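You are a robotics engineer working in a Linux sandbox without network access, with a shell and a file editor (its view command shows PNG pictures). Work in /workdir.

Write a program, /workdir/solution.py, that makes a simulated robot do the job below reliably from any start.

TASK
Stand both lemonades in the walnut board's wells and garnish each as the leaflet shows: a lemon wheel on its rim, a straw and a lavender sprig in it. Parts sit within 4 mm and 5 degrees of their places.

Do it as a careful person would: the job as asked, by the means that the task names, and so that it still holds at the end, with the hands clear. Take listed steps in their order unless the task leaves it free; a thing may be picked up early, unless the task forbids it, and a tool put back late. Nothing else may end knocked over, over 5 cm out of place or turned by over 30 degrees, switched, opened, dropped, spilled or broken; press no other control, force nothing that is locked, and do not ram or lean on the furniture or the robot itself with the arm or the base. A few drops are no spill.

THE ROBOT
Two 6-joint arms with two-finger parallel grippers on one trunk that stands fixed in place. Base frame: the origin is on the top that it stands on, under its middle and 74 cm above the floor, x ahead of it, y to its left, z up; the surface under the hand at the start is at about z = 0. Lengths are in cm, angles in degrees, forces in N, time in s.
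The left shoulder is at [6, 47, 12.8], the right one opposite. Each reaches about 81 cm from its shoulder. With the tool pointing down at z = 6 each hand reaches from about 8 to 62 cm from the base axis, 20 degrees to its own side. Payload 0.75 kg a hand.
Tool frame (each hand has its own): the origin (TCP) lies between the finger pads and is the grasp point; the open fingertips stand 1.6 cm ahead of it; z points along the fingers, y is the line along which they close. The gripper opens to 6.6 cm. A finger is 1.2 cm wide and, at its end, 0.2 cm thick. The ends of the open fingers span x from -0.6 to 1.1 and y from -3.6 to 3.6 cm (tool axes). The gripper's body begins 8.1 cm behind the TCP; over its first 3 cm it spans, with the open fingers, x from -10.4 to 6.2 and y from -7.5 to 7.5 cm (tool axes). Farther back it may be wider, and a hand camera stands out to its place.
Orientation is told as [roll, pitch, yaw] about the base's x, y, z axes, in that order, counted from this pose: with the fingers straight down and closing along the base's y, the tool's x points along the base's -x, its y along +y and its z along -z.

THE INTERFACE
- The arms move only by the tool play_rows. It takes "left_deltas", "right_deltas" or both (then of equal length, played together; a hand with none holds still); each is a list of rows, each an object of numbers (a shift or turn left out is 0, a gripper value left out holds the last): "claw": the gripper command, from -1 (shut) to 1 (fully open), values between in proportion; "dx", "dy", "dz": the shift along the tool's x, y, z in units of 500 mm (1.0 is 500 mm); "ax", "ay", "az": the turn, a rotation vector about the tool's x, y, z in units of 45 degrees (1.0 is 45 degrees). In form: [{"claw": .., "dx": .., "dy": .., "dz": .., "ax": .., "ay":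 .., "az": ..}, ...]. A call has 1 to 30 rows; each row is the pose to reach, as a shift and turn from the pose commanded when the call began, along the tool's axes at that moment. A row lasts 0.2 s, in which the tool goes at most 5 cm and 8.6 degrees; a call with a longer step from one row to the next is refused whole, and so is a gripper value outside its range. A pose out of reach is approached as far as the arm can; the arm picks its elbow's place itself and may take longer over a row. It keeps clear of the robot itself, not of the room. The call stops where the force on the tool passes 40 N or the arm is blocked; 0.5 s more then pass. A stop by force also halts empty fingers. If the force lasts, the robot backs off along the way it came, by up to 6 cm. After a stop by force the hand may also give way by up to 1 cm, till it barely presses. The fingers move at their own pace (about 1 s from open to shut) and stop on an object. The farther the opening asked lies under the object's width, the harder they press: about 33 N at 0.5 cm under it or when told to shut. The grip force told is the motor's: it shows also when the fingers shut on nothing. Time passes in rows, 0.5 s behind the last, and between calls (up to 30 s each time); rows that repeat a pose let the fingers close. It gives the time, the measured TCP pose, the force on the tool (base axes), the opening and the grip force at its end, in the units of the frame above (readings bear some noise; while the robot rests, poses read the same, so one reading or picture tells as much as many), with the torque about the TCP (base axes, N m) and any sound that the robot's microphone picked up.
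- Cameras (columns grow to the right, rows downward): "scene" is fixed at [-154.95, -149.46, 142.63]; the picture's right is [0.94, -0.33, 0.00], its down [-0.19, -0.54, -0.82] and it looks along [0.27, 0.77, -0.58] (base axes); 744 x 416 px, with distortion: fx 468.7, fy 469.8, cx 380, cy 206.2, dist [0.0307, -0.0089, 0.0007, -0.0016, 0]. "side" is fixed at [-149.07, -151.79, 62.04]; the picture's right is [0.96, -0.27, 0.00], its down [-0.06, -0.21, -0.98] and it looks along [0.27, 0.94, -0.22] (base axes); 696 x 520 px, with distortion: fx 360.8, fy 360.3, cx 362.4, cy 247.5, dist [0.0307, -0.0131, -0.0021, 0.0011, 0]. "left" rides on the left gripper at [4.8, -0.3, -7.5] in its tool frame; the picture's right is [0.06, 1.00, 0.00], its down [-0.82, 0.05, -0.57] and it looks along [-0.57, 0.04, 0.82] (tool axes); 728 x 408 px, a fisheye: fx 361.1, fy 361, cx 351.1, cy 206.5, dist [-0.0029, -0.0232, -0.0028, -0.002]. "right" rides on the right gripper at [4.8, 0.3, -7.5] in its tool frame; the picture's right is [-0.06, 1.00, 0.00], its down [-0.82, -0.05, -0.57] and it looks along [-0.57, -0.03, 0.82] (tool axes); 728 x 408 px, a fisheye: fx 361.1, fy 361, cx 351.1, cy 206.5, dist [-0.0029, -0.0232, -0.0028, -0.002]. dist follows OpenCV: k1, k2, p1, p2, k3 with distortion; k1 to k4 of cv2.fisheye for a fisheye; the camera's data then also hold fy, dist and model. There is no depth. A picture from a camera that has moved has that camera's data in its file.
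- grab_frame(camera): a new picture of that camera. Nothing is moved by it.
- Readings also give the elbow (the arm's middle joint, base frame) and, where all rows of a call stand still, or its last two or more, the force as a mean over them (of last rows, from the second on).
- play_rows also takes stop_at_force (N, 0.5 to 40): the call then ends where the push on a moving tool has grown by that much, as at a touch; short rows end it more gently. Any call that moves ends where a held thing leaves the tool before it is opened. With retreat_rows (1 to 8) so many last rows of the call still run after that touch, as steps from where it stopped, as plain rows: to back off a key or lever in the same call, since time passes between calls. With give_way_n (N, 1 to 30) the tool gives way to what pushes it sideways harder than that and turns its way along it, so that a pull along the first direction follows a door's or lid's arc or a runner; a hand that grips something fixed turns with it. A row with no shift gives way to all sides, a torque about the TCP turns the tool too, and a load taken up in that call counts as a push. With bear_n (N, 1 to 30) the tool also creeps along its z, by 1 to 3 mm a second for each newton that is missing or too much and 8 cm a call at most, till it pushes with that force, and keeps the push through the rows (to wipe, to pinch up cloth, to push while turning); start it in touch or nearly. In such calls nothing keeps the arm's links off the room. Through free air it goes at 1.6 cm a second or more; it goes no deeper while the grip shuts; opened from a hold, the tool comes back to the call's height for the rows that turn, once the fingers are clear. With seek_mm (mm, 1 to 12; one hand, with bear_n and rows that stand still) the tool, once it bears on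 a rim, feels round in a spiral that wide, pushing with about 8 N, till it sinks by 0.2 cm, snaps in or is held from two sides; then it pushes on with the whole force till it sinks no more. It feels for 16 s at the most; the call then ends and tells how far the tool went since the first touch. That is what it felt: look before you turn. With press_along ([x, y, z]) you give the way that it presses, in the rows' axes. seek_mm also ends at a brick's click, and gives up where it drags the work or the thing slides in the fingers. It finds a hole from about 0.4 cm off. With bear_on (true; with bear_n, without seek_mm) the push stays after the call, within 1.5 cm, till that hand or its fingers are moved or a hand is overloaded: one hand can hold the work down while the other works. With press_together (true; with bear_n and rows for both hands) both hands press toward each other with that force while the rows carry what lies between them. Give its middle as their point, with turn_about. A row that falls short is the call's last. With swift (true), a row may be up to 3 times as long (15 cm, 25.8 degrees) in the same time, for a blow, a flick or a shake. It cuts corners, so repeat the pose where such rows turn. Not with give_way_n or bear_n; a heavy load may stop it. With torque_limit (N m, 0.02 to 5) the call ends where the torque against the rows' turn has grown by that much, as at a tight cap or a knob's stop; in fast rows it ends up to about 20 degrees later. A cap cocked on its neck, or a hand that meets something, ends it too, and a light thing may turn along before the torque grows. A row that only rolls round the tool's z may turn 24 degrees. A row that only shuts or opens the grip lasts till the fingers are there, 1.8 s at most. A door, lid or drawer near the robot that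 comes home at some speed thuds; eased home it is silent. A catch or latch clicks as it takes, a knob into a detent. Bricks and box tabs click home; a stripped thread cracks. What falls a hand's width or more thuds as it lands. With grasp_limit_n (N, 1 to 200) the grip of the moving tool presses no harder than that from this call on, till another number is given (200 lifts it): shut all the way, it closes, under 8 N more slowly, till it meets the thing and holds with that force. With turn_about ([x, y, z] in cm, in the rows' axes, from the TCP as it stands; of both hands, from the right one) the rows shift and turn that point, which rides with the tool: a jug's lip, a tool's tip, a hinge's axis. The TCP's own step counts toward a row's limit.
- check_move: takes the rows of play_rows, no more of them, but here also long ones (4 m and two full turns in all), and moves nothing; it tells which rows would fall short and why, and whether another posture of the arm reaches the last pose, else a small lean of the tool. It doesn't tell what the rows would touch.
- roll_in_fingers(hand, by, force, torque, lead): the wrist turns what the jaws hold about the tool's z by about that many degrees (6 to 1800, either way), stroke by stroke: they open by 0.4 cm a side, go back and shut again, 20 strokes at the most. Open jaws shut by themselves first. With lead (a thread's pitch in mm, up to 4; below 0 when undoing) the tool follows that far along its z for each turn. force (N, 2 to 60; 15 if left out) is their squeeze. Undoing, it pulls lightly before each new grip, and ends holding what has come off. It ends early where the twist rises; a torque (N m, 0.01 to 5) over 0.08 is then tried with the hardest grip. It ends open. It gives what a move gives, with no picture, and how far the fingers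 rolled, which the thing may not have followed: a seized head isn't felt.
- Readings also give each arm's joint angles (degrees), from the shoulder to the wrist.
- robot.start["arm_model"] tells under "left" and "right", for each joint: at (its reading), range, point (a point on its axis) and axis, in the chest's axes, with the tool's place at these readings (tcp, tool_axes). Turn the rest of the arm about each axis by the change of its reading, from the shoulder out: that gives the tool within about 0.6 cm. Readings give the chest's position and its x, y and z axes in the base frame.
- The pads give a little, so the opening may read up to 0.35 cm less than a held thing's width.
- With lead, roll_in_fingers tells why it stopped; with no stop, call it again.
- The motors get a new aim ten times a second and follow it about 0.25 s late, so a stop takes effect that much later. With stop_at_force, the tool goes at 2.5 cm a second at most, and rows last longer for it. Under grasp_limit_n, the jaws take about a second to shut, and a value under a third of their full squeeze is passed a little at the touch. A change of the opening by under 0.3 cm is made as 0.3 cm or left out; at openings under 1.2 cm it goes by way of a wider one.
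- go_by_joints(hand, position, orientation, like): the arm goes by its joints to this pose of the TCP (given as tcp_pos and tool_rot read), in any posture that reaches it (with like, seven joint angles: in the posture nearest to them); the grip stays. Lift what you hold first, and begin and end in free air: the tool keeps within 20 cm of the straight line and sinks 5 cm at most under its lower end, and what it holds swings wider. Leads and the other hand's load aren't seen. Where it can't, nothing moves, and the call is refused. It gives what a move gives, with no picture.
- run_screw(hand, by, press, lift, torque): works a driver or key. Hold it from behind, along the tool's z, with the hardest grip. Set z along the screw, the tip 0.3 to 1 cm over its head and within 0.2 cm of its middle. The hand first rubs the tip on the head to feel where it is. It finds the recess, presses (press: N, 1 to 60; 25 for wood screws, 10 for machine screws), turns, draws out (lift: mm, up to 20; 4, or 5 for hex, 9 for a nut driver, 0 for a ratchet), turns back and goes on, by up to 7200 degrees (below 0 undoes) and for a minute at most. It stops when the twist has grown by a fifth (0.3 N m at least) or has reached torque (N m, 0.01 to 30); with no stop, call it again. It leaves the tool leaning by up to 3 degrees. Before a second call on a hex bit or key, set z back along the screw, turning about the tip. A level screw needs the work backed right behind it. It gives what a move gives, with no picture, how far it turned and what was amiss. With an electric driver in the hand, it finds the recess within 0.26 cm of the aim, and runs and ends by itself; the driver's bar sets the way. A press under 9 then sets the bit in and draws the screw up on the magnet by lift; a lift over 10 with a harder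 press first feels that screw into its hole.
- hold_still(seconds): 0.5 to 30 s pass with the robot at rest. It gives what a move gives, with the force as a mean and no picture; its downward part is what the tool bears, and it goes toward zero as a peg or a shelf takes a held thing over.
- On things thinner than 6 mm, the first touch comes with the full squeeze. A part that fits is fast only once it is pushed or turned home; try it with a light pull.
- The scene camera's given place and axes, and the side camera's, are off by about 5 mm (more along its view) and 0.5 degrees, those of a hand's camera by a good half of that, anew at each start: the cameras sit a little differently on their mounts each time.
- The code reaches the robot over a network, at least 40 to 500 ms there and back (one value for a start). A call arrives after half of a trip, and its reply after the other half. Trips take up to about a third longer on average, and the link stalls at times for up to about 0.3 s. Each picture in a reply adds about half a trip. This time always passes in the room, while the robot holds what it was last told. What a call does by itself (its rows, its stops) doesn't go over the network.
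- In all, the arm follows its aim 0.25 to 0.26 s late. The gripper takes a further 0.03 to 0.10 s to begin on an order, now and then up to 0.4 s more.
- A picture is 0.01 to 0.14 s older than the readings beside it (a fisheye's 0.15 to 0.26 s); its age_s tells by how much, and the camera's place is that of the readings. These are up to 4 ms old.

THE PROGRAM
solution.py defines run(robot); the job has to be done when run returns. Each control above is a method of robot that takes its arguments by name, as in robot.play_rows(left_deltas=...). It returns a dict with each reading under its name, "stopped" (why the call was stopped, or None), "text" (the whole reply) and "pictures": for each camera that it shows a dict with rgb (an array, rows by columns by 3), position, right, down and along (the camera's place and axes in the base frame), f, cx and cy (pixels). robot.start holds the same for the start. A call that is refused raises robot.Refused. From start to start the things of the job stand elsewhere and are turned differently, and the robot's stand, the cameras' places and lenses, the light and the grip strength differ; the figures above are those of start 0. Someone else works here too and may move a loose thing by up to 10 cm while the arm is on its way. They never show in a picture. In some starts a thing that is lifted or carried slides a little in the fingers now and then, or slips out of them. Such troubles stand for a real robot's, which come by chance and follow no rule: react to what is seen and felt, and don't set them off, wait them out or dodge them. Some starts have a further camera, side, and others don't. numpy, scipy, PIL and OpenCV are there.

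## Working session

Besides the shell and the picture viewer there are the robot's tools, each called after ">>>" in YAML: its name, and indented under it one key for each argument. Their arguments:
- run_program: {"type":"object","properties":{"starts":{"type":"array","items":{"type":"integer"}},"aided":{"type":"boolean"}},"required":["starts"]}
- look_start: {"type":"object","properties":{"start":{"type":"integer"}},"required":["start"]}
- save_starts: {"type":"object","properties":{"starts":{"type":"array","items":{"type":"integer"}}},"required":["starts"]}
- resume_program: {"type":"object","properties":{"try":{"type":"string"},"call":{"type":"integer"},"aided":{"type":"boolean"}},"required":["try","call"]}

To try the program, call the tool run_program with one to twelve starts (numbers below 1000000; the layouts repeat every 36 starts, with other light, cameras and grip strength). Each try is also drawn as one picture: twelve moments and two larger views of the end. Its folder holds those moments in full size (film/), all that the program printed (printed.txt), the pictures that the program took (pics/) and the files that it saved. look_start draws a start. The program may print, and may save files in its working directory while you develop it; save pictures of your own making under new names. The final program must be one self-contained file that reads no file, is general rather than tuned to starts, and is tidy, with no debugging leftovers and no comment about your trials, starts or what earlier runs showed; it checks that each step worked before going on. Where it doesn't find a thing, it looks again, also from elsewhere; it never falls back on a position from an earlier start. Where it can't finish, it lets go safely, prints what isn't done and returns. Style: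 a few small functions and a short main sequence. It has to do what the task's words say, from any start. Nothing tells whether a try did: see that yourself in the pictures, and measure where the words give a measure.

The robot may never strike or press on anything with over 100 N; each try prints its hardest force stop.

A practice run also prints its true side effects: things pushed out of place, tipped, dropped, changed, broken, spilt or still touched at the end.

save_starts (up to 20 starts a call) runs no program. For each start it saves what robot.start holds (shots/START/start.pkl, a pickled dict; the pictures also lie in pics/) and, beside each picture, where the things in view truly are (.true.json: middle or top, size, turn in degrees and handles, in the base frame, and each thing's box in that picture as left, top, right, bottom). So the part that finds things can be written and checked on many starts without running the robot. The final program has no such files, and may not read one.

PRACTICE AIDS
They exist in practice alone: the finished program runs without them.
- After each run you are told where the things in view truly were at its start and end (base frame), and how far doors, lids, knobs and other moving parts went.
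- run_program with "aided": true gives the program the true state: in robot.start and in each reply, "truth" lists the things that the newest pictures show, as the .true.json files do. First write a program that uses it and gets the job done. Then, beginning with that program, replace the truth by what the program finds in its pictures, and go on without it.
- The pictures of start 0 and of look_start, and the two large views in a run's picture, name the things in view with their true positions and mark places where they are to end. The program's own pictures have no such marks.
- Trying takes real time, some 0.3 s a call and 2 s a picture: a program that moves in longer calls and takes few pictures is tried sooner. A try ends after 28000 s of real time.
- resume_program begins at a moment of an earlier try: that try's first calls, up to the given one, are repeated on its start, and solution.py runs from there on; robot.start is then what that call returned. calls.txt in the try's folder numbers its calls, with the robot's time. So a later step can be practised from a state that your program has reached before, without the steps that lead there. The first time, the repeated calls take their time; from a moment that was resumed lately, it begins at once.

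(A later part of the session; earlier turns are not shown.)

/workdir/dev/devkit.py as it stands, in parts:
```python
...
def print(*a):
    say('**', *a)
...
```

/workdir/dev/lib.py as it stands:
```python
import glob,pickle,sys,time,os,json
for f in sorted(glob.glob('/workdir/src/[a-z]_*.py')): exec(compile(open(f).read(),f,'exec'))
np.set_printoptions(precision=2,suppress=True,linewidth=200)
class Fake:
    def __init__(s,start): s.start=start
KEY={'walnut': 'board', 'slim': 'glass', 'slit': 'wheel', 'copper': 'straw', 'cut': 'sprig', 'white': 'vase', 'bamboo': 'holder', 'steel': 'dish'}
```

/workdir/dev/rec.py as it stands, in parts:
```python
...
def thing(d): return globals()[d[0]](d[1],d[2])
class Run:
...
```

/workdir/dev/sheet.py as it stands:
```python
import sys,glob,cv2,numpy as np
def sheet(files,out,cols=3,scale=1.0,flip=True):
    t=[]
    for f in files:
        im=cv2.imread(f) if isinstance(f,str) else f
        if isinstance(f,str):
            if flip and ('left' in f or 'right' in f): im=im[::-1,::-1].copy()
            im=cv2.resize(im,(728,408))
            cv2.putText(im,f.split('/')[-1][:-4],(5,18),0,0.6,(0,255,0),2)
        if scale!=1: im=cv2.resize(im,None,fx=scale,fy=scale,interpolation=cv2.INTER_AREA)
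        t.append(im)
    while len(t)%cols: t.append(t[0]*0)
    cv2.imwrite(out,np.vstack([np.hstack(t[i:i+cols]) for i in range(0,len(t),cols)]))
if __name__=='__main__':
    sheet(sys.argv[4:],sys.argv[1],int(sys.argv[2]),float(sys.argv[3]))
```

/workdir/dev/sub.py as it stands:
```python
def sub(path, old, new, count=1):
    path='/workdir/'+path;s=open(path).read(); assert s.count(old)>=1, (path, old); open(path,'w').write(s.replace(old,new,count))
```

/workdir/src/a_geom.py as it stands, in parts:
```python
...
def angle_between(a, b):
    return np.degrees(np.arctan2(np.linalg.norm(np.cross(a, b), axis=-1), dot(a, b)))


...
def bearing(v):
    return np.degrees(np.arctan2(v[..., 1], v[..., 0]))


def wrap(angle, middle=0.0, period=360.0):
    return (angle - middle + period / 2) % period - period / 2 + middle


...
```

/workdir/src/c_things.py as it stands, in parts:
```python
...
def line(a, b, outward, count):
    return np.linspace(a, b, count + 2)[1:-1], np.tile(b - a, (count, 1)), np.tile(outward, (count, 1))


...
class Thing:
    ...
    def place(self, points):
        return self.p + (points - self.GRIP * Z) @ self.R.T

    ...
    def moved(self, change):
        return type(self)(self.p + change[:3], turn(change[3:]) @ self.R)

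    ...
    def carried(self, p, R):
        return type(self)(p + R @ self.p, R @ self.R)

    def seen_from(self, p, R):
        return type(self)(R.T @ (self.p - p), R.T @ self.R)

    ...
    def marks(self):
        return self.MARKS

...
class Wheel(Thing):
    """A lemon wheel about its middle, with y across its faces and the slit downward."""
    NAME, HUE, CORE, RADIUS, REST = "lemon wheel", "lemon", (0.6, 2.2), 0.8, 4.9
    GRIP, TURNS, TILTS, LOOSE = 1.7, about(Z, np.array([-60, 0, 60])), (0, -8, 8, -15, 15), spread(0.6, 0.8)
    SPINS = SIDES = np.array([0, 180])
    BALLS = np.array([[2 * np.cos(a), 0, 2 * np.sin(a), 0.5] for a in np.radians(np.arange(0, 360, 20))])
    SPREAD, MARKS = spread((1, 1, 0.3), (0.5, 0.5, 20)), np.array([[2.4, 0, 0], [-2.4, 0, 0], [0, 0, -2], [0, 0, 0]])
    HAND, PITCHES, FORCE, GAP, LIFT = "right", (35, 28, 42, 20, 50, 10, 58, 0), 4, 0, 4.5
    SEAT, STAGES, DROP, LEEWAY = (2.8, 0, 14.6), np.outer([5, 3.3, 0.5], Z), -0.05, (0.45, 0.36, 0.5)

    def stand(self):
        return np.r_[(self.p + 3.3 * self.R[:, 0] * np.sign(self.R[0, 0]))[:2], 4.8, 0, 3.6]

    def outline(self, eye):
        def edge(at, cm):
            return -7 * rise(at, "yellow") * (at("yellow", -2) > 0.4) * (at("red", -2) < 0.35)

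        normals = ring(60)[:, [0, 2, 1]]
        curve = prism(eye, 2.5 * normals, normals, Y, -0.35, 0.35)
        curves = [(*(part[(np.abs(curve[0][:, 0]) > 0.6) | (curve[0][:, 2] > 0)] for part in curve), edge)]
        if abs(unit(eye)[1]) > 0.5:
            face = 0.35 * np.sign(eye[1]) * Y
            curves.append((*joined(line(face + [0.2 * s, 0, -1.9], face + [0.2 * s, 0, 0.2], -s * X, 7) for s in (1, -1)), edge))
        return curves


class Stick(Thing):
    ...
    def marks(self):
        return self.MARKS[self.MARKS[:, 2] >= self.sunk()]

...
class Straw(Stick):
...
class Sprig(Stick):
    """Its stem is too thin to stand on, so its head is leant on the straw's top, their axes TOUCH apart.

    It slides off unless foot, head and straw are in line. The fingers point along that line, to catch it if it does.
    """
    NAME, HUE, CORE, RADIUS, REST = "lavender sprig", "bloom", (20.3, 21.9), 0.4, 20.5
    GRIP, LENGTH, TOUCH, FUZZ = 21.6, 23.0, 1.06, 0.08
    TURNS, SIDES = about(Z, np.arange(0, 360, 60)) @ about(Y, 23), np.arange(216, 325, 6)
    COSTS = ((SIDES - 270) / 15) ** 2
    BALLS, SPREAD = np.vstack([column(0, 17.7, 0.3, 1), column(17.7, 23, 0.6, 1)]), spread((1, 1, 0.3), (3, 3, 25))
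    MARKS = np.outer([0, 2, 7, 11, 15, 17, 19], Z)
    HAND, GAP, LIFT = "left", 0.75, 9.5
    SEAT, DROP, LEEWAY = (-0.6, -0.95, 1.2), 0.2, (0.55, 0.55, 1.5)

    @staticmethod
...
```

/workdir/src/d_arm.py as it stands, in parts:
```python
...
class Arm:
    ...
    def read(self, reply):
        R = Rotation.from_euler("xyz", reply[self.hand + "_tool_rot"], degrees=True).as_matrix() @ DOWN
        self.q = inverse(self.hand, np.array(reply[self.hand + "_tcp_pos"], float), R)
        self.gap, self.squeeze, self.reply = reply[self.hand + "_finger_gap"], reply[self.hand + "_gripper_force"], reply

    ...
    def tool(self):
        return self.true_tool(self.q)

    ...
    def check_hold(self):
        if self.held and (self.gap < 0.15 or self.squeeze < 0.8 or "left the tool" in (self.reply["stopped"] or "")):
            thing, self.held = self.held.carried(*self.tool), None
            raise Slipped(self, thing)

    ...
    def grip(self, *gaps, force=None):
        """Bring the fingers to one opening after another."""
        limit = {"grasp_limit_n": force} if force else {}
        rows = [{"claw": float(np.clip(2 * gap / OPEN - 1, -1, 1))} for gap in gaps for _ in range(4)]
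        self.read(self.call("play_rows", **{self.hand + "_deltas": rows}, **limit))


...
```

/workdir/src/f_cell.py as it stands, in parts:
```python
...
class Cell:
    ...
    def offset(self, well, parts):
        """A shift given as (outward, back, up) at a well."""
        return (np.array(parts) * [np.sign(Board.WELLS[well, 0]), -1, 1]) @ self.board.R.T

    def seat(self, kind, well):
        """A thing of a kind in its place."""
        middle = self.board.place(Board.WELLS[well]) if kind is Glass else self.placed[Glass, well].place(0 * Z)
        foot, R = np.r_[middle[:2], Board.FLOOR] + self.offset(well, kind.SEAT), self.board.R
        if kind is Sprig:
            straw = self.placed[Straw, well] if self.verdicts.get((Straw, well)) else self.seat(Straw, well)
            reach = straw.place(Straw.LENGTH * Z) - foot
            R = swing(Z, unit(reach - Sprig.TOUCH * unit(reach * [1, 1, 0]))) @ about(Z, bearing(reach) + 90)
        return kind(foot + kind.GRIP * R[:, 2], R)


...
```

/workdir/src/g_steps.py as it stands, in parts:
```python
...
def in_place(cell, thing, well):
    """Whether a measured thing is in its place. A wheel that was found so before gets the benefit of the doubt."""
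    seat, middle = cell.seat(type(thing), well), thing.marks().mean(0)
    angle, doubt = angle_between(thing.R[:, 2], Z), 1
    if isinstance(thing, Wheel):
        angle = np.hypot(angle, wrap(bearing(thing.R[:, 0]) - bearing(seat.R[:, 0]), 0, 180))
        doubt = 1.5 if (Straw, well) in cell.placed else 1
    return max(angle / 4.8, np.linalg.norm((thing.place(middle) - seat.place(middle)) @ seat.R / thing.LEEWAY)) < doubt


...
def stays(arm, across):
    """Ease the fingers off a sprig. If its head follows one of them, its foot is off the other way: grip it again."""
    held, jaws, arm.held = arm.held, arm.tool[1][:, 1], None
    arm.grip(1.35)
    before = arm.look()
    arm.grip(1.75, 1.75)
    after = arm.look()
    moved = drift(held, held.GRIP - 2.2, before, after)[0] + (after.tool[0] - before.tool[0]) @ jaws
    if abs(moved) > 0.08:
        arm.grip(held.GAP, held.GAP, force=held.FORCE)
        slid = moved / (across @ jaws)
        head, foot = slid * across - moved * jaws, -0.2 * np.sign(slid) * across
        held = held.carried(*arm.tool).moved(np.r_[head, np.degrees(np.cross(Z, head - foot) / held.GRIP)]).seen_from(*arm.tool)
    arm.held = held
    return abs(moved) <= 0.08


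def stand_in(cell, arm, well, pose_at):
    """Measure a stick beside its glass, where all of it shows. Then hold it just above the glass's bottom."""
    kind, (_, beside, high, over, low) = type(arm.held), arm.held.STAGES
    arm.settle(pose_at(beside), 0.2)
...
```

```bash
cd /workdir; cat dev/judge.py; python3 dev/judge.py '045_*' | cut -c1-260; grep -E "in_place (Straw|Sprig)" runs/045_*/out.txt | grep YES | awk -F'in_place' '{print $2}' | tr -d '[]' | awk '{s=($2==0)?1:-1; n[$1]++; x[$1]+=s*$4; xx[$1]+=$4*$4; y[$1]+=$5; yy[$1]+=$5*$5} END {for(k in n) print k, n[k], "out mean", x[k]/n[k], "rms", sqrt(xx[k]/n[k]), "y mean", y[k]/n[k], "rms", sqrt(yy[k]/n[k])}'; grep -E "Glass" runs/045_start1/out.txt | grep -E "compare|in_place|RELEASE" | cut -c1-150
```

```text
exec(open('/workdir/dev/rec.py').read())
def last_truth(R):
    """newest sighting of each thing on the board"""
    b=[t for p in R.pics for t in p['truth'] or [] if 'board' in t['name']][-1];B=about(Z,wrap(b['yaw'],90,180));out={}
    for p in R.pics:
        seen={}
        for t in p['truth'] or []:
            k=KEY.get(t['name'].split()[0]);v=(np.array(t['centre'])-np.r_[b['centre'][:2],0])@B
            if k in('Glass','Wheel','Straw','Sprig') and abs(v[0])<12 and abs(v[1])<5 and v[2]<dict(Glass=9.5,Wheel=16.5,Straw=12.5,Sprig=14)[k]:
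                s=np.sign(v[0]);out[k,int(s<0)]=(np.array([v[0]*s-6,-v[1],v[2]]),t['tilt'],wrap(t['yaw']-b['yaw'],0,180))
    return out
GOAL=dict(Glass=(0,0,8.3),Wheel=(2.8,0,15.4),Straw=(-.6,.7,12),Sprig=(-.6,-.7,13.5))
if __name__=='__main__':
  for name in sys.argv[1:]:
    for d in sorted(glob.glob(f'/workdir/runs/{name}')):
        if not os.path.exists(d+'/rec.pkl'): continue
        R=Run(d.split('/')[-1]);T=last_truth(R);print(d.split('/')[-1])
        for k in GOAL:
            print('  ',k,*['%s d %.2f t%d%s |'%(np.round(T[k,w][0]-GOAL[k],1),np.linalg.norm(T[k,w][0]-GOAL[k]),T[k,w][1],' y%d'%T[k,w][2] if k=='Wheel' else '') if (k,w) in T else '- |' for w in (0,1)])
045_start1
   Glass [-0.1 -0.1  0. ] d 0.14 t0 | [0.1 0.  0. ] d 0.10 t0 |
   Wheel [-0.1 -0.   0. ] d 0.10 t2 y-1 | [0.  0.1 0. ] d 0.10 t1 y1 |
   Straw [ 0.1 -0.1  0. ] d 0.14 t0 | [-0.2 -0.   0. ] d 0.20 t0 |
   Sprig - | [-0.   0.2  0. ] d 0.20 t2 |
045_start15
   Glass [-0.1  0.1  0. ] d 0.16 t0 | [0. 0. 0.] d 0.06 t0 |
   Wheel [-0.2  0.2  0. ] d 0.25 t2 y0 | [0.  0.1 0. ] d 0.07 t2 y0 |
   Straw [-0.1  0.1  0. ] d 0.14 t0 | [0.1 0.1 0. ] d 0.11 t0 |
   Sprig [0.3 0.1 0. ] d 0.26 t4 | [-0.2  0.   0. ] d 0.23 t4 |
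045_start19
   Glass [-0.2 -0.1  0. ] d 0.18 t0 | [ 0.2 -0.1  0. ] d 0.24 t0 |
   Wheel [-0.2 -0.1  0. ] d 0.22 t2 y-1 | [ 0.1 -0.1  0. ] d 0.16 t2 y-1 |
   Straw [-0.  -0.1  0. ] d 0.07 t0 | [ 0.2 -0.   0. ] d 0.16 t0 |
   Sprig [0.  0.2 0. ] d 0.22 t1 | [-0.1 -0.1  0. ] d 0.14 t3 |
045_start20
   Glass [0.  0.1 0. ] d 0.12 t0 | [-0.1  0.1  0. ] d 0.12 t0 |
   Wheel [-0.2  0.2  0. ] d 0.28 t2 y0 | [-0.2  0.3  0. ] d 0.34 t2 y0 |
   Straw [0.2 0.2 0. ] d 0.24 t0 | [-0.2  0.   0. ] d 0.24 t0 |
   Sprig [0.1 0.3 0. ] d 0.32 t3 | [ 2.4  0.3 -0.3] d 2.42 t14 |
045_start26
   Glass [-0.1 -0.   0. ] d 0.10 t0 | [0.1 0.1 0. ] d 0.10 t0 |
   Wheel [-0.1 -0.2  0. ] d 0.24 t2 y-6 | [-0.1  0.1  0. ] d 0.16 t2 y0 |
   Straw [-0.6  0.7  0. ] d 0.92 t5 | [0.1 0.2 0. ] d 0.20 t0 |
   Sprig [ 0.1  2.4 -0.3] d 2.40 t14 | [0.1 0.2 0. ] d 0.21 t3 |
045_start30
   Glass [-0.1  0.   0. ] d 0.07 t0 | [ 0.  -0.1  0. ] d 0.07 t0 |
   Wheel [-0.1 -0.2  0. ] d 0.21 t2 y-10 | [-0.1  0.   0. ] d 0.08 t2 y0 |
   Straw [-1.2  0.1  0. ] d 1.17 t5 | [-0.2  0.   0. ] d 0.20 t0 |
   Sprig [ 0.   2.5 -0.3] d 2.49 t14 | [0.1 0.1 0. ] d 0.19 t2 |
045_start31
   Glass [0.  0.1 0. ] d 0.06 t0 | [ 0.  -0.1  0. ] d 0.06 t0 |
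   Wheel [ 0.  -0.3  0. ] d 0.29 t2 y2 | [-0.  -0.1  0. ] d 0.13 t2 y2 |
   Straw [-0.2 -0.1  0. ] d 0.20 t0 | [-0.1  0.   0. ] d 0.14 t0 |
   Sprig [ 0.1 -0.3  0. ] d 0.29 t4 | [0. 0. 0.] d 0.04 t3 |
045_start32
   Glass [0.  0.1 0. ] d 0.15 t0 | [0.3 0.1 0. ] d 0.30 t0 |
   Wheel [-0.   0.1  0. ] d 0.11 t2 y-1 | [0.2 0.2 0. ] d 0.26 t2 y1 |
   Straw [ 0.1 -0.1  0. ] d 0.09 t0 | [0.2 0.2 0. ] d 0.27 t0 |
   Sprig [0.2 0.  0. ] d 0.18 t2 | [0.3 0.1 0. ] d 0.28 t3 |
045_start34
   Glass [-0.2 -0.1  0. ] d 0.22 t0 | [0.1 0.2 0. ] d 0.23 t0 |
   Wheel [-0.2 -0.3  0. ] d 0.36 t2 y2 | [0.1 0.2 0. ] d 0.23 t2 y-1 |
   Straw [-0.1  0.   0. ] d 0.07 t0 | [0.2 0.2 0. ] d 0.26 t0 |
   Sprig [-0.8  1.9 -0.3] d 2.10 t14 | [0.3 0.3 0. ] d 0.44 t2 |
045_start5
   Glass [-0.1 -0.1  0. ] d 0.08 t0 | [0.1 0.  0. ] d 0.14 t0 |
   Wheel [-0.2  0.2  0. ] d 0.28 t2 y-2 | [-0.   0.1  0. ] d 0.10 t2 y0 |
   Straw [0.2 0.1 0. ] d 0.22 t0 | [0.1 0.2 0. ] d 0.24 t0 |
   Sprig [-0.   0.1  0. ] d 0.06 t3 | [0.1 0.3 0. ] d 0.28 t3 |
045_start7
   Glass [-0.1 -0.3  0. ] d 0.29 t0 | [0.1 0.  0. ] d 0.07 t0 |
   Wheel [-0.2 -0.3  0. ] d 0.35 t2 y-3 | [-0.   0.1  0. ] d 0.14 t2 y0 |
   Straw [ 0.2 -0.3  0. ] d 0.38 t0 | [ 0.1 -0.1  0. ] d 0.14 t0 |
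   Sprig [ 0.  -0.2  0. ] d 0.20 t2 | [ 0.2 -0.1  0. ] d 0.18 t2 |
045_start8
   Glass [0.  0.2 0. ] d 0.16 t0 | [ 0.2 -0.   0. ] d 0.19 t0 |
   Wheel [-0.1  0.1  0. ] d 0.14 t2 y0 | [ 0.1 -0.1  0. ] d 0.11 t2 y-3 |
   Straw [0.2 0.3 0. ] d 0.30 t0 | [0.2 0.2 0. ] d 0.27 t0 |
   Sprig [0.3 0.2 0. ] d 0.31 t4 | [0.3 0.2 0. ] d 0.37 t2 |
Sprig 43 out mean 0.0195349 rms 0.13074 y mean -0.00162791 rms 0.0842339
Straw 84 out mean -0.012619 rms 0.16052 y mean -0.0802381 rms 0.155065
 153   296 p33    compare #4 Glass at [ 15.48 -13.25  12.78] tilt 0.06 | err [-0.08 -0.09 -0.02] true tilt 0 | q 65:124/70:124/39:77 150:171/78:139/1:
 173   324 p37    compare #5 Glass at [ 15.45 -13.02   9.7 ] tilt 0.35 | err [ 0.1   0.04 -0.1 ] true tilt 0 | q 69:124/59:124/37:79 93:164/129:156/11
 193   350 p41    compare #6 Glass at [ 15.37 -13.14   8.41] tilt 0.04 | err [0.02 0.03 0.11] true tilt 0 | q 48:124/60:124/29:77 115:143/91:164/18:52
 193   350 p41    in_place Glass 1 YES [-0.07 -0.02  0.11]
 193   350 p41    RELEASE Glass left lean [-0.03 -0.03] believed-true [0.02 0.03 0.11] true z 8.3 tilt 0
 210   379 p45    compare #8 Glass at [ 15.26 -13.15   8.45] tilt 0.39 | err [-0.09  0.02  0.15] true tilt 0 | q 53:114/71:124/55:124/60:92 128:162/11
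 210   379 p45    in_place Glass 1 YES [-0.09  0.07  0.15]
 252   448 p54    compare #13 Glass at [15.29 -0.89 12.74] tilt 0.67 | err [0.02 0.08 0.04] true tilt 0 | q 54:124/63:124/25:72 127:166/94:141/20:91 s
 268   472 p58    compare #14 Glass at [15.31 -1.11  9.59] tilt 0.49 | err [0.04 0.05 0.09] true tilt 1 | q 51:124/57:101/40:74 59:111/65:122/22:87 sd
 287   500 p62    compare #15 Glass at [15.19 -1.09  8.4 ] tilt 0.37 | err [-0.08  0.08  0.1 ] true tilt 0 | q 46:124/57:124/32:74 116:162/97:176/24:9
 287   500 p62    in_place Glass 0 YES [-0.07  0.09  0.11]
 287   500 p62    RELEASE Glass left lean [ 0.29 -0.3 ] believed-true [-0.11  0.05  0.11] true z 8.3 tilt 0
 305   534 p66    compare #17 Glass at [15.26 -1.02  8.33] tilt 1.02 | err [0.09 0.05 0.03] true tilt 0 | q 38:118/36:124/70:114/73:92 87:143/113:178/
 305   534 p66    in_place Glass 0 YES [0.11 0.05 0.03]
```

```bash
cd /workdir; grep -vE "settle" runs/045_start26/out.txt | awk '$2>1330' | cut -c1-190 | grep -E "ADV|compare|in_place|\*\*|REL|plumb|BAL|grip|risks" | head -50; grep -vE "sight" runs/045_start34/out.txt | awk '$2>1570 && $2<1850' | cut -c1-220 | head -50
```

```text
 797  1335 p177   BALANCE [-0.01 -0.1 ] moved 0.00 gaps 1.32 1.73 pics 175 176 believed-true [-0.01  0.    0.27] true z 13.5 tilt 3 | believed-true [-0.01  0.    0.27] true z 13.5 tilt 3
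 797  1335 p177   risks [2.6, 2.0, 1.4, 1.9, 1.3, 1.1, 1.1]
 797  1335 p177   RELEASE Sprig left lean [1.89 1.09] believed-true [-0.01  0.    0.27] true z 13.5 tilt 3
 798  1339 p177   grip 3.0 left [ 26.61  -5.    24.82 -10.31  60.63  -4.17] F [-0.4, -3.2, 0.2] gap 3.02 N 0.0
 800  1344 p177 ADVANCE Straw 1 {}
 814  1362 p181   compare #60 Straw at [28.22 -4.55 12.08] tilt 0.21 | err [0.11 0.19 0.08] true tilt 0 | q 46:96/35:96/36:96/4:31 106:161/75:136/101:177/0:0 48:124/48:124/65:124/0:0 52:79/5
 814  1362 p181   in_place Straw 1 YES [-0.12 -0.24  0.08]
 814  1362 p181   compare #61 Sprig at [26.99 -5.3  13.59] tilt 2.49 | err [0.07 0.15 0.09] true tilt 3 | q 20:58/39:65/49:70/14:23 104:159/75:136/100:177/0:0 47:124/43:124/64:124/0:0 44:79/
 814  1362 p181   in_place Sprig 1 YES [-0.09  0.02  0.07]
 814  1362 p181 ADVANCE Sprig 0 {}
 839  1403 p186   grip 0 left [ 21.82  17.3   21.42 -63.15  31.54   4.33] F [1.3, -0.5, 0.4] gap 0.97 N 3.7
 840  1408 p186 ADVANCE Sprig 0 {}
 880  1466 p198   compare #66 Sprig at [24.   -0.93 14.61] tilt 2.58 | err [0.1  0.03 0.11] true tilt 2 | q 33:70/47:57/36:70/38:65/55:65/39:64/21:30 76:131/76:136/106:158/68:151/67:138/97:1
 880  1466 p198   plumb #67 Sprig at [23.98 -0.88 14.43] tilt 2.39 | err [ 0.08  0.09 -0.07] true tilt 2 coarse [1.95 1.7 ] fine [1.8  1.57] sd [0.08 0.12 0.1 ] q 61:103/72:103/53:103/66:103
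 898  1502 p201   BALANCE [-0.18  0.07] moved -0.18 gaps 1.35 1.75 pics 199 200 believed-true [-0.03  0.16  0.22] true z 13.5 tilt 2 | believed-true [-0.23  0.26  0.22] true z 13.5 tilt 3
 899  1505 p201   grip 0 left [21.02  4.14 24.61 -2.58 53.76 -2.55] F [-0.3, -0.3, 0.1] gap 0.8 N 0.0
 900  1507 p201   risks [1.3, 2.5, 0.9, 0.8]
 900  1507 p201 ** the lavender sprig has slipped out of the fingers
 902  1512 p201 ADVANCE Straw 0 {}
 916  1531 p205   compare #69 Straw at [21.44  6.27 11.97] tilt 10.88 | err [-0.02  0.15  0.07] true tilt 10 | q 56:96/59:96/46:94/29:29 24:47/87:148/44:89/0:0 57:94/84:124/66:116/0:0 29:65/
 916  1531 p205   in_place Straw 0 NO [ 2.69 -0.06 -0.1 ]
 916  1531 p205   compare #70 Sprig at [23.22  5.27 13.13] tilt 14.23 | err [-0.05  0.13 -0.07] true tilt 14 | q 44:70/39:69/48:70/24:38 24:47/87:148/44:89/0:0 69:95/83:124/70:116/0:0 30:65/
 916  1531 p205   in_place Sprig 0 NO [ 0.21 -3.23 -0.68]
 929  1559 p208   compare #71 Straw at [21.4   6.29 11.96] tilt 10.59 | err [-0.06  0.16  0.06] true tilt 10 | q 49:96/48:96/50:96/55:96/58:96/46:96/29:29 71:132/79:134/49:129/24:47/87:148/4
 929  1559 p208   in_place Straw 0 NO [ 2.67 -0.07 -0.11]
 929  1559 p208   compare #72 Sprig at [23.22  5.3  13.13] tilt 13.78 | err [-0.05  0.17 -0.07] true tilt 14 | q 45:59/51:70/46:70/44:70/38:69/47:70/22:38 69:132/79:134/49:129/24:47/87:148/4
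 929  1559 p208   in_place Sprig 0 NO [ 0.2  -3.25 -0.48]
 929  1559 p208 ADVANCE Straw 0 {'Str0': 0, 'Spr0': 0}
 956  1610 p213   grip 0 right [25.13  5.87 23.79 49.02 48.58  8.66] F [0.0, -0.3, 0.1] gap 0.82 N 26.8
 957  1616 p213 ADVANCE Straw 0 {}
 977  1640 p220   compare #77 Straw at [21.59  6.07 11.56] tilt 10.23 | err [ 0.12 -0.05 -0.34] true tilt 10 | q 71:96/36:96/31:74/0:0 86:167/91:154/71:138/0:0 52:124/56:114/61:124/0:0 20:65
 977  1640 p220   in_place Straw 0 NO [ 2.77 -0.06 -0.27]
 995  1663 p226   compare #78 Straw at [21.55  6.1  12.03] tilt 9.96 | err [ 0.08 -0.02  0.13] true tilt 10 | q 49:96/43:96/50:96/66:96/34:87/31:72/0:0 84:136/95:171/75:126/86:167/91:155/71:
 995  1663 p226   in_place Straw 0 NO [ 2.72 -0.06 -0.05]
 995  1663 p226 ADVANCE Straw 0 {'Str0': 0}
1023  1707 p233   grip 0 left [ 20.47   7.8   20.94 -31.44  48.96  -6.92] F [-0.6, 0.0, 0.3] gap 0.7 N 15.2
1024  1713 p233 ADVANCE Straw 0 {}
1064  1771 p245   compare #83 Straw at [25.16 -0.54 12.82] tilt 0.60 | err [-0.04 -0.08 -0.28] true tilt 1 | q 57:66/66:82/25:71/30:66/61:91/64:96/48:49 27:47/25:42/14:44/18:39/18:26/5:23/0:
1064  1771 p245   plumb #84 Straw at [25.27 -0.4  12.47] tilt 0.65 | err [ 0.08  0.05 -0.63] true tilt 1 coarse [-0.2   0.57] fine [-0.53  0.38] sd [0.2  0.28 0.18] q 53:61/49:61/20:51/35:58
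1077  1802 p246   risks [1.3, 1.2, 0.7, 0.7]
1077  1802 p246   RELEASE Straw left lean [ 0.26 -0.04] believed-true [ 0.06  0.05 -0.57] true z 13.0 tilt 0
1078  1807 p246   grip 3.0 left [ 22.22   4.46  22.38 -38.96  40.05  -0.37] F [0.9, -1.0, -0.9] gap 3.0 N 0.1
1080  1812 p246 ADVANCE Straw 0 {}
1100  1837 p253   compare #86 Straw at [22.33  4.14 12.16] tilt 0.34 | err [ 0.16 -0.09  0.16] true tilt 0 | q 56:69/83:96/62:96/32:40 64:120/49:82/81:146/0:0 69:124/61:118/52:113/0:0 51:79/
1100  1837 p253   in_place Straw 0 YES [-0.09  0.14  0.16]
1100  1837 p253 ADVANCE Sprig 0 {}
1142  1899 p265   compare #87 Sprig at [23.84 -1.2  14.27] tilt 1.89 | err [ 0.04 -0.04  0.07] true tilt 2 | q 54:70/48:61/57:70/48:53/55:70/54:70/19:30 52:92/61:134/80:155/99:157/49:91/48:1
1142  1899 p265   plumb #88 Sprig at [23.86 -1.19 14.22] tilt 2.08 | err [ 0.06 -0.03  0.02] true tilt 2 coarse [2.07 0.77] fine [1.84 0.97] sd [0.07 0.11 0.11] q 77:103/68:103/55:103/80:103
1159  1940 p268   BALANCE [ 0.   -0.03] moved 0.00 gaps 1.3 1.7 pics 266 267 believed-true [-2.07 -1.34  0.43] true z 13.2 tilt 14 | believed-true [-2.07 -1.34  0.43] true z 13.2 tilt 14
1159  1940 p268   risks [3.1, 1.2, 1.5, 0.9, 0.9]
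 921  1572 p202    settle 2 [0.04 0.   0.13] [-0.29 -0.15 -0.07] F [0.3, 0.9, -0.6]
 930  1583 p205   BALANCE [ 0.01 -0.01] moved 0.01 gaps 1.36 1.77 pics 203 204 believed-true [ 0.03 -0.08  0.19] true z 13.5 tilt 3 | believed-true [ 0.03 -0.08  0.19] true z 13.5 tilt 3
 930  1583 p205   risks [0.9, 0.9]
 930  1583 p205   RELEASE Sprig left lean [ 2.29 -0.06] believed-true [ 0.03 -0.08  0.19] true z 13.5 tilt 3
 931  1588 p205   grip 3.0 left [20.85  6.02 24.54 -5.3  53.83 -0.87] F [0.9, 0.5, -0.8] gap 3.06 N 0.0
 933  1593 p205 ADVANCE Straw 0 {}
 933  1593 p205  INSPECT
 948  1614 p209   compare #74 Straw at [22.55  5.86 12.09] tilt 0.41 | err [-0.05  0.04  0.09] true tilt 0 | q 72:96/73:96/69:96/7:42 73:101/31:71/71:140/0:0 67:124/74:101/63:124/0:0 33:58/33:79/33:79/0:0 sd 0.04 0.22
 948  1614 p209   in_place Straw 0 YES [ 0.08 -0.17  0.09]
 948  1614 p209   compare #75 Sprig at [21.13  5.86 13.56] tilt 2.92 | err [-0.07 -0.07  0.06] true tilt 3 | q 9:63/27:70/55:70/23:29 74:101/31:71/71:140/0:0 68:124/74:101/62:124/0:0 31:58/33:79/33:79/0:0 71:96/74:96/67:
 948  1614 p209   in_place Sprig 0 YES [0.02 0.02 0.06]
 948  1614 p209 ADVANCE Wheel 0 {}
 948  1614 p209  INSPECT
 962  1636 p213   compare #76 Wheel at [21.67  9.09 15.49] tilt 1.47 yaw 88.2 | err [-0.06 -0.03  0.09] true tilt 2 yawerr -1.3 | q 41:79/31:65/56:79/28:59 76:150/41:116/59:108/76:101 46:119/52:124/57:124/73:124 sd 0.04 
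 962  1636 p213   in_place Wheel 0 YES [-0.01  0.09  0.09]
 962  1636 p213   compare #77 Straw at [22.47  5.71 12.03] tilt 0.93 | err [-0.13 -0.1   0.03] true tilt 0 | q 38:96/66:96/21:96/57:96 75:150/41:115/59:108/75:101 46:119/45:124/49:124/71:124 42:79/37:65/56:79/28:59 sd 0.
 962  1636 p213   in_place Straw 0 YES [ 0.04 -0.27  0.03]
 962  1636 p213   compare #78 Sprig at [21.05  5.86 13.61] tilt 2.56 | err [-0.15 -0.07  0.11] true tilt 3 | q 61:68/31:70/33:70/4:62 76:150/41:115/59:108/75:101 45:119/45:124/51:124/72:124 39:79/36:65/56:79/28:59 25:96/
 962  1636 p213   in_place Sprig 0 YES [0.03 0.05 0.12]
 962  1636 p213 ADVANCE Wheel 1 {}
 962  1636 p213  INSPECT
 976  1660 p217   compare #79 Wheel at [21.54 -8.44 15.55] tilt 1.01 yaw 87.3 | err [ 0.06 -0.17  0.15] true tilt 2 yawerr -2.3 | q 19:65/16:65/28:79/1:13 54:100/20:79/86:143/76:101 66:118/66:124/65:124/26:46 sd 0.05 0.7
 976  1660 p217   in_place Wheel 1 YES [ 0.09 -0.08  0.15]
 976  1660 p217   compare #80 Straw at [22.42 -5.15 12.05] tilt 0.49 | err [ 0.11 -0.06  0.05] true tilt 0 | q 84:96/54:96/69:96/29:36 54:100/20:79/85:143/76:101 69:118/66:124/63:124/27:46 22:65/17:65/28:79/1:13 sd 0.04 
 976  1660 p217   in_place Straw 1 YES [ 0.01 -0.09  0.04]
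 976  1660 p217   compare #81 Sprig at [21.43 -5.54 13.66] tilt 6.57 | err [-0.08  0.04  0.16] true tilt 5 | q 40:70/19:70/57:67/0:20 54:100/20:79/83:143/75:100 74:118/59:124/64:124/26:46 23:65/17:65/29:79/1:13 84:96/59:
 976  1660 p217   in_place Sprig 1 NO [-0.74 -0.59  0.14]
 989  1685 p220   compare #82 Sprig at [21.66 -5.64 13.63] tilt 4.65 | err [ 0.16 -0.07  0.13] true tilt 5 | q 56:70/21:57/54:70/50:70/12:70/56:67/0:20 84:139/78:102/55:100/54:100/20:79/82:143/73:100 58:117/48:113/71:119
 989  1685 p220   in_place Sprig 1 NO [-0.8  -0.71  0.13]
 989  1685 p220 ADVANCE Sprig 1 {'Spr1': 0}
 989  1685 p220  PICK
1009  1726 p223    settle 1 [-0.   -0.03 -0.12] [-0.17  0.14 -0.2 ] F [-0.1, -2.0, -1.5]
1012  1729 p224    settle 1 [0.08 0.05 0.08] [ 0.33  0.04 -0.14] F [0.0, -1.1, -1.0]
1018  1736 p225    settle 4 [-0.01  0.02 -0.07] [-0.07 -0.01  0.13] F [0.1, 0.7, 0.3]
1019  1739 p225 !! play_rows ['stopped in row 5 (right hand): the held thing left the tool; the commanded pose is now the measured one']
1019  1739 p225   grip 0 right [21.57 -6.65 24.23 25.42 56.1   9.44] F [0.6, -1.1, -0.4] gap 1.0 N 4.8
1020  1745 p225 ADVANCE Straw 1 {}
1020  1745 p225  INSPECT
1035  1770 p229 !! play_rows ['stopped in row 13 (right hand): the held thing left the tool; the commanded pose is now the measured one']
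1035  1770 p229 ** the left arm was stopped: stopped in row 13 (right hand): the held thing left the tool; the commanded pose is now the measured one
1035  1770 p229  RECOVER
1035  1770 p229 ADVANCE Straw 1 {}
1035  1770 p229  INSPECT
1040  1775 p230 ** the lavender sprig has slipped out of the fingers
1040  1775 p230  RECOVER
1042  1780 p230 ADVANCE Straw 1 {}
1042  1780 p230  INSPECT
1057  1807 p234   compare #87 Straw at [22.28 -5.08 12.2 ] tilt 0.14 | err [-0.12  0.    0.2 ] true tilt 0 | q 78:96/70:96/71:96/81:96 70:135/86:146/65:137/66:137 47:120/55:124/56:124/45:124 42:59/72:79/37:65/49:79 sd 0.
1057  1807 p234   in_place Straw 1 YES [-0.05 -0.15  0.2 ]
1057  1807 p234   compare #88 Sprig at [22.36 -4.34 13.08] tilt 18.18 | err [-0.05  0.05  0.18] true tilt 18 | q 44:70/46:70/21:70/64:70 69:135/86:146/65:137/66:137 46:120/55:124/58:124/46:124 39:59/67:79/37:65/49:79 76:
```

```bash
cd /workdir; cat dev/strip.py; grep -vE "sight" runs/045_start26/out.txt | awk '$2>1830 && $2<1945' | cut -c1-200; grep -vE "sight" runs/045_start30/out.txt | awk '$2>1740 && $2<1910' | cut -c1-200; python3 - <<'EOF'
exec(open('/workdir/dev/rec.py').read())
ims=[]
for name,ks in (('045_start26',(264,265,266)),('045_start30',None)):
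    R=Run(name)
    if ks is None:
        d=[r for r in R.rec if r['tag']=='drift'][-1]; k=d['views'][0]['k']; ks=(k-2,k-1,k)
    row=[]
    for k in ks:
        row.append(cv2.imread(R.files[k])[:, 150:600]); print(name,k,R.pics[k]['hand'],[(t['name'][:8],t['centre'],t['tilt']) for t in R.pics[k]['truth'] if t['name'].split()[0] in('copper','cut')])
    ims.append(np.hstack(row))
cv2.imwrite('/tmp/v.png',np.vstack(ims))
EOF
```

```text
import cv2,numpy as np,glob,sys
fs=sorted((f for f in glob.glob(f'/workdir/runs/{sys.argv[1]}/pics/*_{sys.argv[2]}.png') if not f.split('/')[-1].startswith('000')),key=lambda f:int(f.split('/')[-1].split('_')[0]))[int(sys.argv[3]):int(sys.argv[4])]
ims=[cv2.imread(f)[20:230,290:430][::-1,::-1] for f in fs]
n=6;ims+=[0*ims[0]]*(-len(ims)%n)
cv2.imwrite('/tmp/v.png',cv2.resize(np.vstack([np.hstack(ims[i:i+n]) for i in range(0,len(ims),n)]),None,fx=1.7,fy=1.7,interpolation=cv2.INTER_CUBIC))
1100  1837 p253   compare #86 Straw at [22.33  4.14 12.16] tilt 0.34 | err [ 0.16 -0.09  0.16] true tilt 0 | q 56:69/83:96/62:96/32:40 64:120/49:82/81:146/0:0 69:124/61:118/52:113/0:0 51:79/40:73/23:6
1100  1837 p253   in_place Straw 0 YES [-0.09  0.14  0.16]
1100  1837 p253 ADVANCE Sprig 0 {}
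1100  1837 p253  PLACE
1105  1852 p253    settle 1 [0.07 0.05 0.03] [-0.01  0.11 -0.04] F [-0.7, 1.2, 0.4]
1142  1899 p265   compare #87 Sprig at [23.84 -1.2  14.27] tilt 1.89 | err [ 0.04 -0.04  0.07] true tilt 2 | q 54:70/48:61/57:70/48:53/55:70/54:70/19:30 52:92/61:134/80:155/99:157/49:91/48:104/0:0 63:
1142  1899 p265   plumb #88 Sprig at [23.86 -1.19 14.22] tilt 2.08 | err [ 0.06 -0.03  0.02] true tilt 2 coarse [2.07 0.77] fine [1.84 0.97] sd [0.07 0.11 0.11] q 77:103/68:103/55:103/80:103/82:103/48
1146  1914 p265    settle 1 [-0.12 -0.11 -0.07] [-0.    0.07  0.17] F [-0.4, -2.4, -2.5]
1147  1920 p265    settle 1 [0.12 0.09 0.06] [ 0.34  0.22 -0.5 ] F [-1.2, 0.8, 0.0]
1159  1940 p268   BALANCE [ 0.   -0.03] moved 0.00 gaps 1.3 1.7 pics 266 267 believed-true [-2.07 -1.34  0.43] true z 13.2 tilt 14 | believed-true [-2.07 -1.34  0.43] true z 13.2 tilt 14
1159  1940 p268   risks [3.1, 1.2, 1.5, 0.9, 0.9]
1159  1940 p268   RELEASE Sprig right lean [0.56 0.01] believed-true [-2.07 -1.34  0.43] true z 13.2 tilt 14
1160  1944 p268   grip 3.0 right [20.64  3.44 24.4  27.21 62.3  -0.61] F [-0.3, 1.0, -0.4] gap 3.0 N 0.0
1139  1757 p258   compare #91 Straw at [22.66 -2.04 12.73] tilt 1.03 | err [ 0.06 -0.11 -0.17] true tilt 1 | q 68:87/65:73/65:69/47:77/63:76/75:96/47:47 0:9/5:31/32:73/14:40/54:97/19:63/0:0 69:93/77:9
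1139  1757 p258   plumb #92 Straw at [22.65 -1.97 12.92] tilt 0.88 | err [ 0.06 -0.04  0.02] true tilt 1 coarse [ 0.83 -0.63] fine [ 0.8  -0.37] sd [0.09 0.18 0.17] q 54:61/47:55/62:63/25:49/76:83/54:
1144  1769 p258    settle 2 [ 0.04  0.07 -0.1 ] [ 0.04 -0.19  0.01] F [-0.2, -2.0, 1.1]
1145  1775 p258    settle 1 [-0.06  0.11  0.07] [-0.1   0.13 -0.05] F [0.1, 0.9, -0.7]
1148  1779 p259   risks [0.6, 0.9]
1148  1779 p259   RELEASE Straw left lean [-0.07  0.12] believed-true [ 0.04 -0.01  0.07] true z 12.5 tilt 1
1149  1784 p259   grip 3.0 left [ 21.55   3.4   21.85 -58.79  41.13   0.59] F [0.9, 0.1, 0.0] gap 2.99 N 0.0
1151  1788 p259 ADVANCE Straw 0 {}
1151  1788 p259  INSPECT
1171  1812 p266   compare #94 Straw at [21.7   2.89 12.06] tilt 0.27 | err [-0.01 -0.11  0.06] true tilt 0 | q 69:96/79:96/30:83/47:53 99:172/67:128/94:171/0:0 55:124/45:121/42:124/12:25 10:65/57:79/2
1171  1812 p266   in_place Straw 0 YES [-0.34  0.08  0.06]
1171  1812 p266 ADVANCE Sprig 0 {}
1171  1812 p266  PLACE
1176  1824 p266    settle 1 [-0.02  0.13  0.01] [0.12 0.11 0.06] F [0.0, 1.0, -0.5]
1213  1872 p278   compare #95 Sprig at [21.35 -2.33 14.28] tilt 2.87 | err [ 0.06 -0.03  0.08] true tilt 3 | q 11:59/38:57/51:65/52:70/46:61/41:58/17:30 67:143/87:129/68:129/35:114/53:97/42:80/0:0 57:
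1213  1872 p278   plumb #96 Sprig at [21.35 -2.35 14.2 ] tilt 2.95 | err [ 0.07 -0.05  0.  ] true tilt 3 coarse [ 2.73 -0.29] fine [ 2.95 -0.15] sd [0.07 0.12 0.11] q 3:103/71:103/71:103/59:103/72:103
1217  1882 p278    settle 1 [ 0.03 -0.    0.12] [ 0.02 -0.17  0.38] F [0.3, -4.6, -3.6]
1219  1889 p278    settle 2 [-0.02  0.07 -0.41] [-0.61 -0.07 -0.28] F [1.2, -0.2, -1.5]
1229  1903 p281   BALANCE [ 0.01 -0.04] moved -0.01 gaps 1.33 1.73 pics 279 280 believed-true [-2.34 -0.69  0.62] true z 13.2 tilt 14 | believed-true [-2.34 -0.69  0.62] true z 13.2 tilt 14
1229  1903 p281   risks [1.4, 0.5, 0.6]
1229  1903 p281   RELEASE Sprig right lean [ 1.58 -0.11] believed-true [-2.34 -0.69  0.62] true z 13.2 tilt 14
1230  1907 p281   grip 3.0 right [19.97  2.84 24.77 16.76 54.61  0.75] F [-0.2, 0.0, -0.1] gap 3.02 N 0.1
045_start26 264 right [('copper s', [27.6, -4.9, 12.0], 0), ('cut lave', [23.3, -1.3, 14.2], 2), ('copper s', [21.7, 4.1, 12.0], 0), ('cut lave', [26.4, -5.6, 13.5], 3)]
045_start26 265 right [('copper s', [27.6, -4.9, 12.0], 0), ('cut lave', [20.6, 3.6, 13.5], 0), ('copper s', [22.8, 4.1, 12.0], 6), ('cut lave', [26.4, -5.6, 13.5], 3)]
045_start26 266 right [('copper s', [27.6, -4.9, 12.0], 0), ('cut lave', [22.8, 5.0, 13.2], 14), ('copper s', [22.8, 4.1, 12.0], 6), ('cut lave', [26.4, -5.6, 13.5], 3)]
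045_start30 277 right [('copper s', [23.4, -6.8, 12.0], 0), ('cut lave', [20.7, -2.2, 14.2], 3), ('copper s', [21.0, 3.1, 12.0], 0), ('cut lave', [22.2, -7.4, 13.5], 2)]
045_start30 278 right [('copper s', [23.4, -6.8, 12.0], 0), ('cut lave', [19.7, 3.1, 13.7], 1), ('copper s', [21.0, 3.1, 12.0], 0), ('cut lave', [22.2, -7.4, 13.5], 2)]
045_start30 279 right [('copper s', [23.4, -6.8, 12.0], 0), ('cut lave', [22.0, 3.8, 13.2], 14), ('copper s', [21.4, 2.4, 12.0], 5), ('cut lave', [22.2, -7.4, 13.5], 2)]
```

View /tmp/v.png

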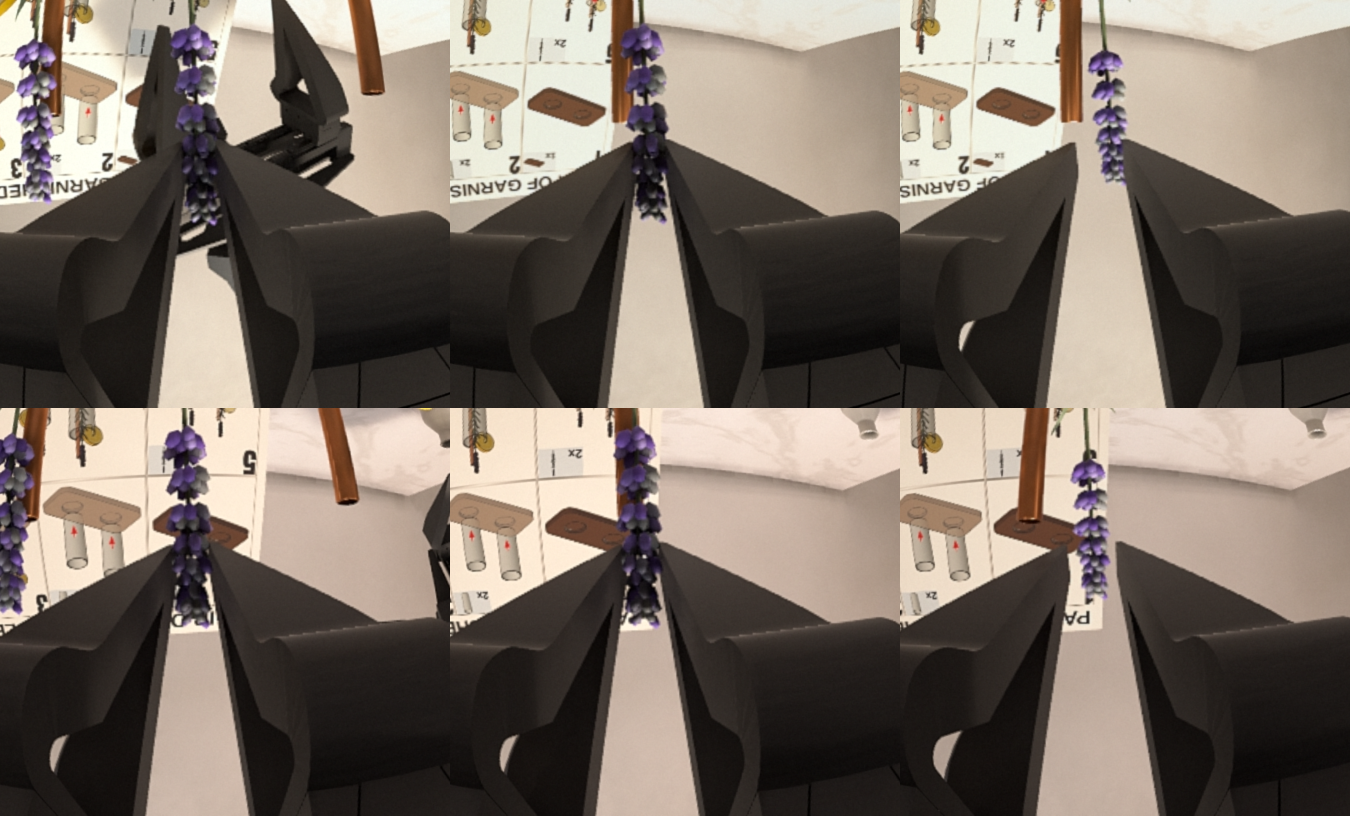

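```bash
cd /workdir; python3 - <<'EOF'
import sys; sys.path.insert(0,'dev')
from sub import sub
sub('src/c_things.py','''(35, 28, 42, 20, 50, 10, 58, 0), 4, 0, 4.5''','''(35, 28, 42, 20, 50, 10, 58, 0), 5, 0, 4.5''')
sub('src/d_arm.py','''(self.gap < 0.15 or self.squeeze < 0.8 or "left the tool" in (self.reply["stopped"] or "")):''','''(self.gap < 0.15 or self.squeeze < 0.8):''')
sub('src/f_cell.py','''            reach = straw.place(Straw.LENGTH * Z) - foot
''','''            top, back = straw.place(Straw.LENGTH * Z), self.offset(well, Y)
            foot = foot - max(Sprig.SPAN - (top - foot) @ back, 0) * back
            reach = top - foot
''')
sub('src/c_things.py','''    GRIP, LENGTH, TOUCH, FUZZ = 21.6, 23.0, 1.06, 0.08''','''    GRIP, LENGTH, TOUCH, SPAN, FUZZ = 21.6, 23.0, 1.06, 1.6, 0.08''')
sub('src/c_things.py','''    """Its stem is too thin to stand on, so its head is leant on the straw's top, their axes TOUCH apart.

    It slides off unless foot, head and straw are in line. The fingers point along that line, to catch it if it does.
''','''    """Its stem is too thin to stand on, so its head is leant on the straw's top.

    Their axes are TOUCH apart there, and at least SPAN at the foot. The head slides off unless foot, head and
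    straw are in line. The fingers point along that line, to catch it if it does.
''')
sub('src/g_steps.py','''    """Whether a measured thing is in its place. A wheel that was found so before gets the benefit of the doubt."""
    seat, middle = cell.seat(type(thing), well), thing.marks().mean(0)
    angle, doubt = angle_between(thing.R[:, 2], Z), 1
    if isinstance(thing, Wheel):
        angle = np.hypot(angle, wrap(bearing(thing.R[:, 0]) - bearing(seat.R[:, 0]), 0, 180))
        doubt = 1.5 if (Straw, well) in cell.placed else 1
''','''    """Whether a measured thing is in its place. One that passed before the next part came gets the benefit of the doubt."""
    seat, middle = cell.seat(type(thing), well), thing.marks().mean(0)
    angle, doubt = angle_between(thing.R[:, 2], Z), 1
    if isinstance(thing, Wheel):
        angle = np.hypot(angle, wrap(bearing(thing.R[:, 0]) - bearing(seat.R[:, 0]), 0, 180))
        doubt = 1.5 if (Straw, well) in cell.placed else 1
    elif isinstance(thing, Straw) and angle < 2.5:
        doubt = 1.35 if (Sprig, well) in cell.placed else 1
''')
sub('src/g_steps.py','''    """Ease the fingers off a sprig. If its head follows one of them, its foot is off the other way: grip it again."""
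''','''    """Ease the fingers off a sprig, and tell whether to leave it so.

    If its head follows one of them, its foot is off the other way. It is then gripped again, unless it has slid
    toward the fingertips, which would wedge it against the straw.
    """
''')
sub('src/g_steps.py','''    if abs(moved) > 0.08:
        arm.grip(held.GAP, held.GAP, force=held.FORCE)
        slid = moved / (across @ jaws)
        head, foot = slid * across - moved * jaws, -0.2 * np.sign(slid) * across
        held = held.carried(*arm.tool).moved(np.r_[head, np.degrees(np.cross(Z, head - foot) / held.GRIP)]).seen_from(*arm.tool)
    arm.held = held
    return abs(moved) <= 0.08
''','''    slid = moved / (across @ jaws)
    again = abs(moved) > 0.08 and slid * across @ arm.tool[1][:, 2] < 0.04
    if again:
        arm.grip(held.GAP, held.GAP, force=held.FORCE)
        head, foot = slid * across - moved * jaws, -0.2 * np.sign(slid) * across
        change = np.r_[head, np.degrees(np.cross(Z, head - foot) / held.GRIP)]
        held = held.carried(*arm.tool).moved(change).seen_from(*arm.tool)
    arm.held = held
    return not again
''')
EOF
sed -n 1,60p src/a_geom.py; awk 'length>125 {print FILENAME": "FNR": "length}' src/*.py; python3 -m pyflakes --version 2>&1 | head -1
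```

```text
"""Two garnished lemonades on the walnut board.

Both arms first calibrate themselves on the board with their hand cameras. The left arm then
stands the glasses in the wells, the right arm sets the lemon wheels and the straws, and the left
arm adds the lavender. Every step is aimed by sight and checked afterwards.

Lengths are in cm and angles in degrees. A pose is [x, y, z, yaw, pitch, tilt] of the TCP: the
fingers point down, lean by pitch toward the heading yaw, and by tilt to its left.
"""
from collections import Counter
from copy import copy
from itertools import product
from types import SimpleNamespace

import cv2
import numpy as np
from scipy.ndimage import gaussian_filter, gaussian_filter1d, map_coordinates, maximum_filter1d
from scipy.optimize import least_squares
from scipy.spatial.transform import Rotation

X, Y, Z = np.eye(3)
DOWN = np.diag([-1.0, 1.0, -1.0])
SIDE = {"left": 1, "right": -1}
UPPER_ARM, FOREARM, HAND, KINK = 30.594, 30.0, 19.97, 11.31
JOINT_LOW = np.array([-170, -100, 16, -165, 22, -168])
JOINT_HIGH = np.array([170, 66, 165, 165, 122, 168])
OPEN = 6.6
FRICTION = np.array([0.17, 0.5, 0.5, 0.15, 0.13, 0.15])  # half of each joint's dead band


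class Trouble(Exception):
    """A step cannot be done as planned."""


class Missing(Trouble):
    """A thing is not where it ought to be."""


class Slipped(Trouble):
    """A thing has left an arm's fingers."""

    def __init__(self, arm, thing):
        super().__init__(f"the {thing.NAME} has slipped out of the fingers")
        self.arm, self.thing = arm, thing


# ---------------------------------------------------------------- geometry

def unit(v):
    return v / (np.linalg.norm(v, axis=-1, keepdims=True) + 1e-12)


def dot(a, b):
    return np.sum(a * b, -1)


def turn(vector):
    """Rotation matrices for rotation vectors in degrees."""
    return Rotation.from_rotvec(np.radians(vector)).as_matrix()

src/c_things.py: 149: 126
src/c_things.py: 174: 129
src/c_things.py: 261: 126
src/g_steps.py: 84: 134
src/g_steps.py: 155: 131
src/g_steps.py: 168: 132
python3.13: No module named pyflakes
```

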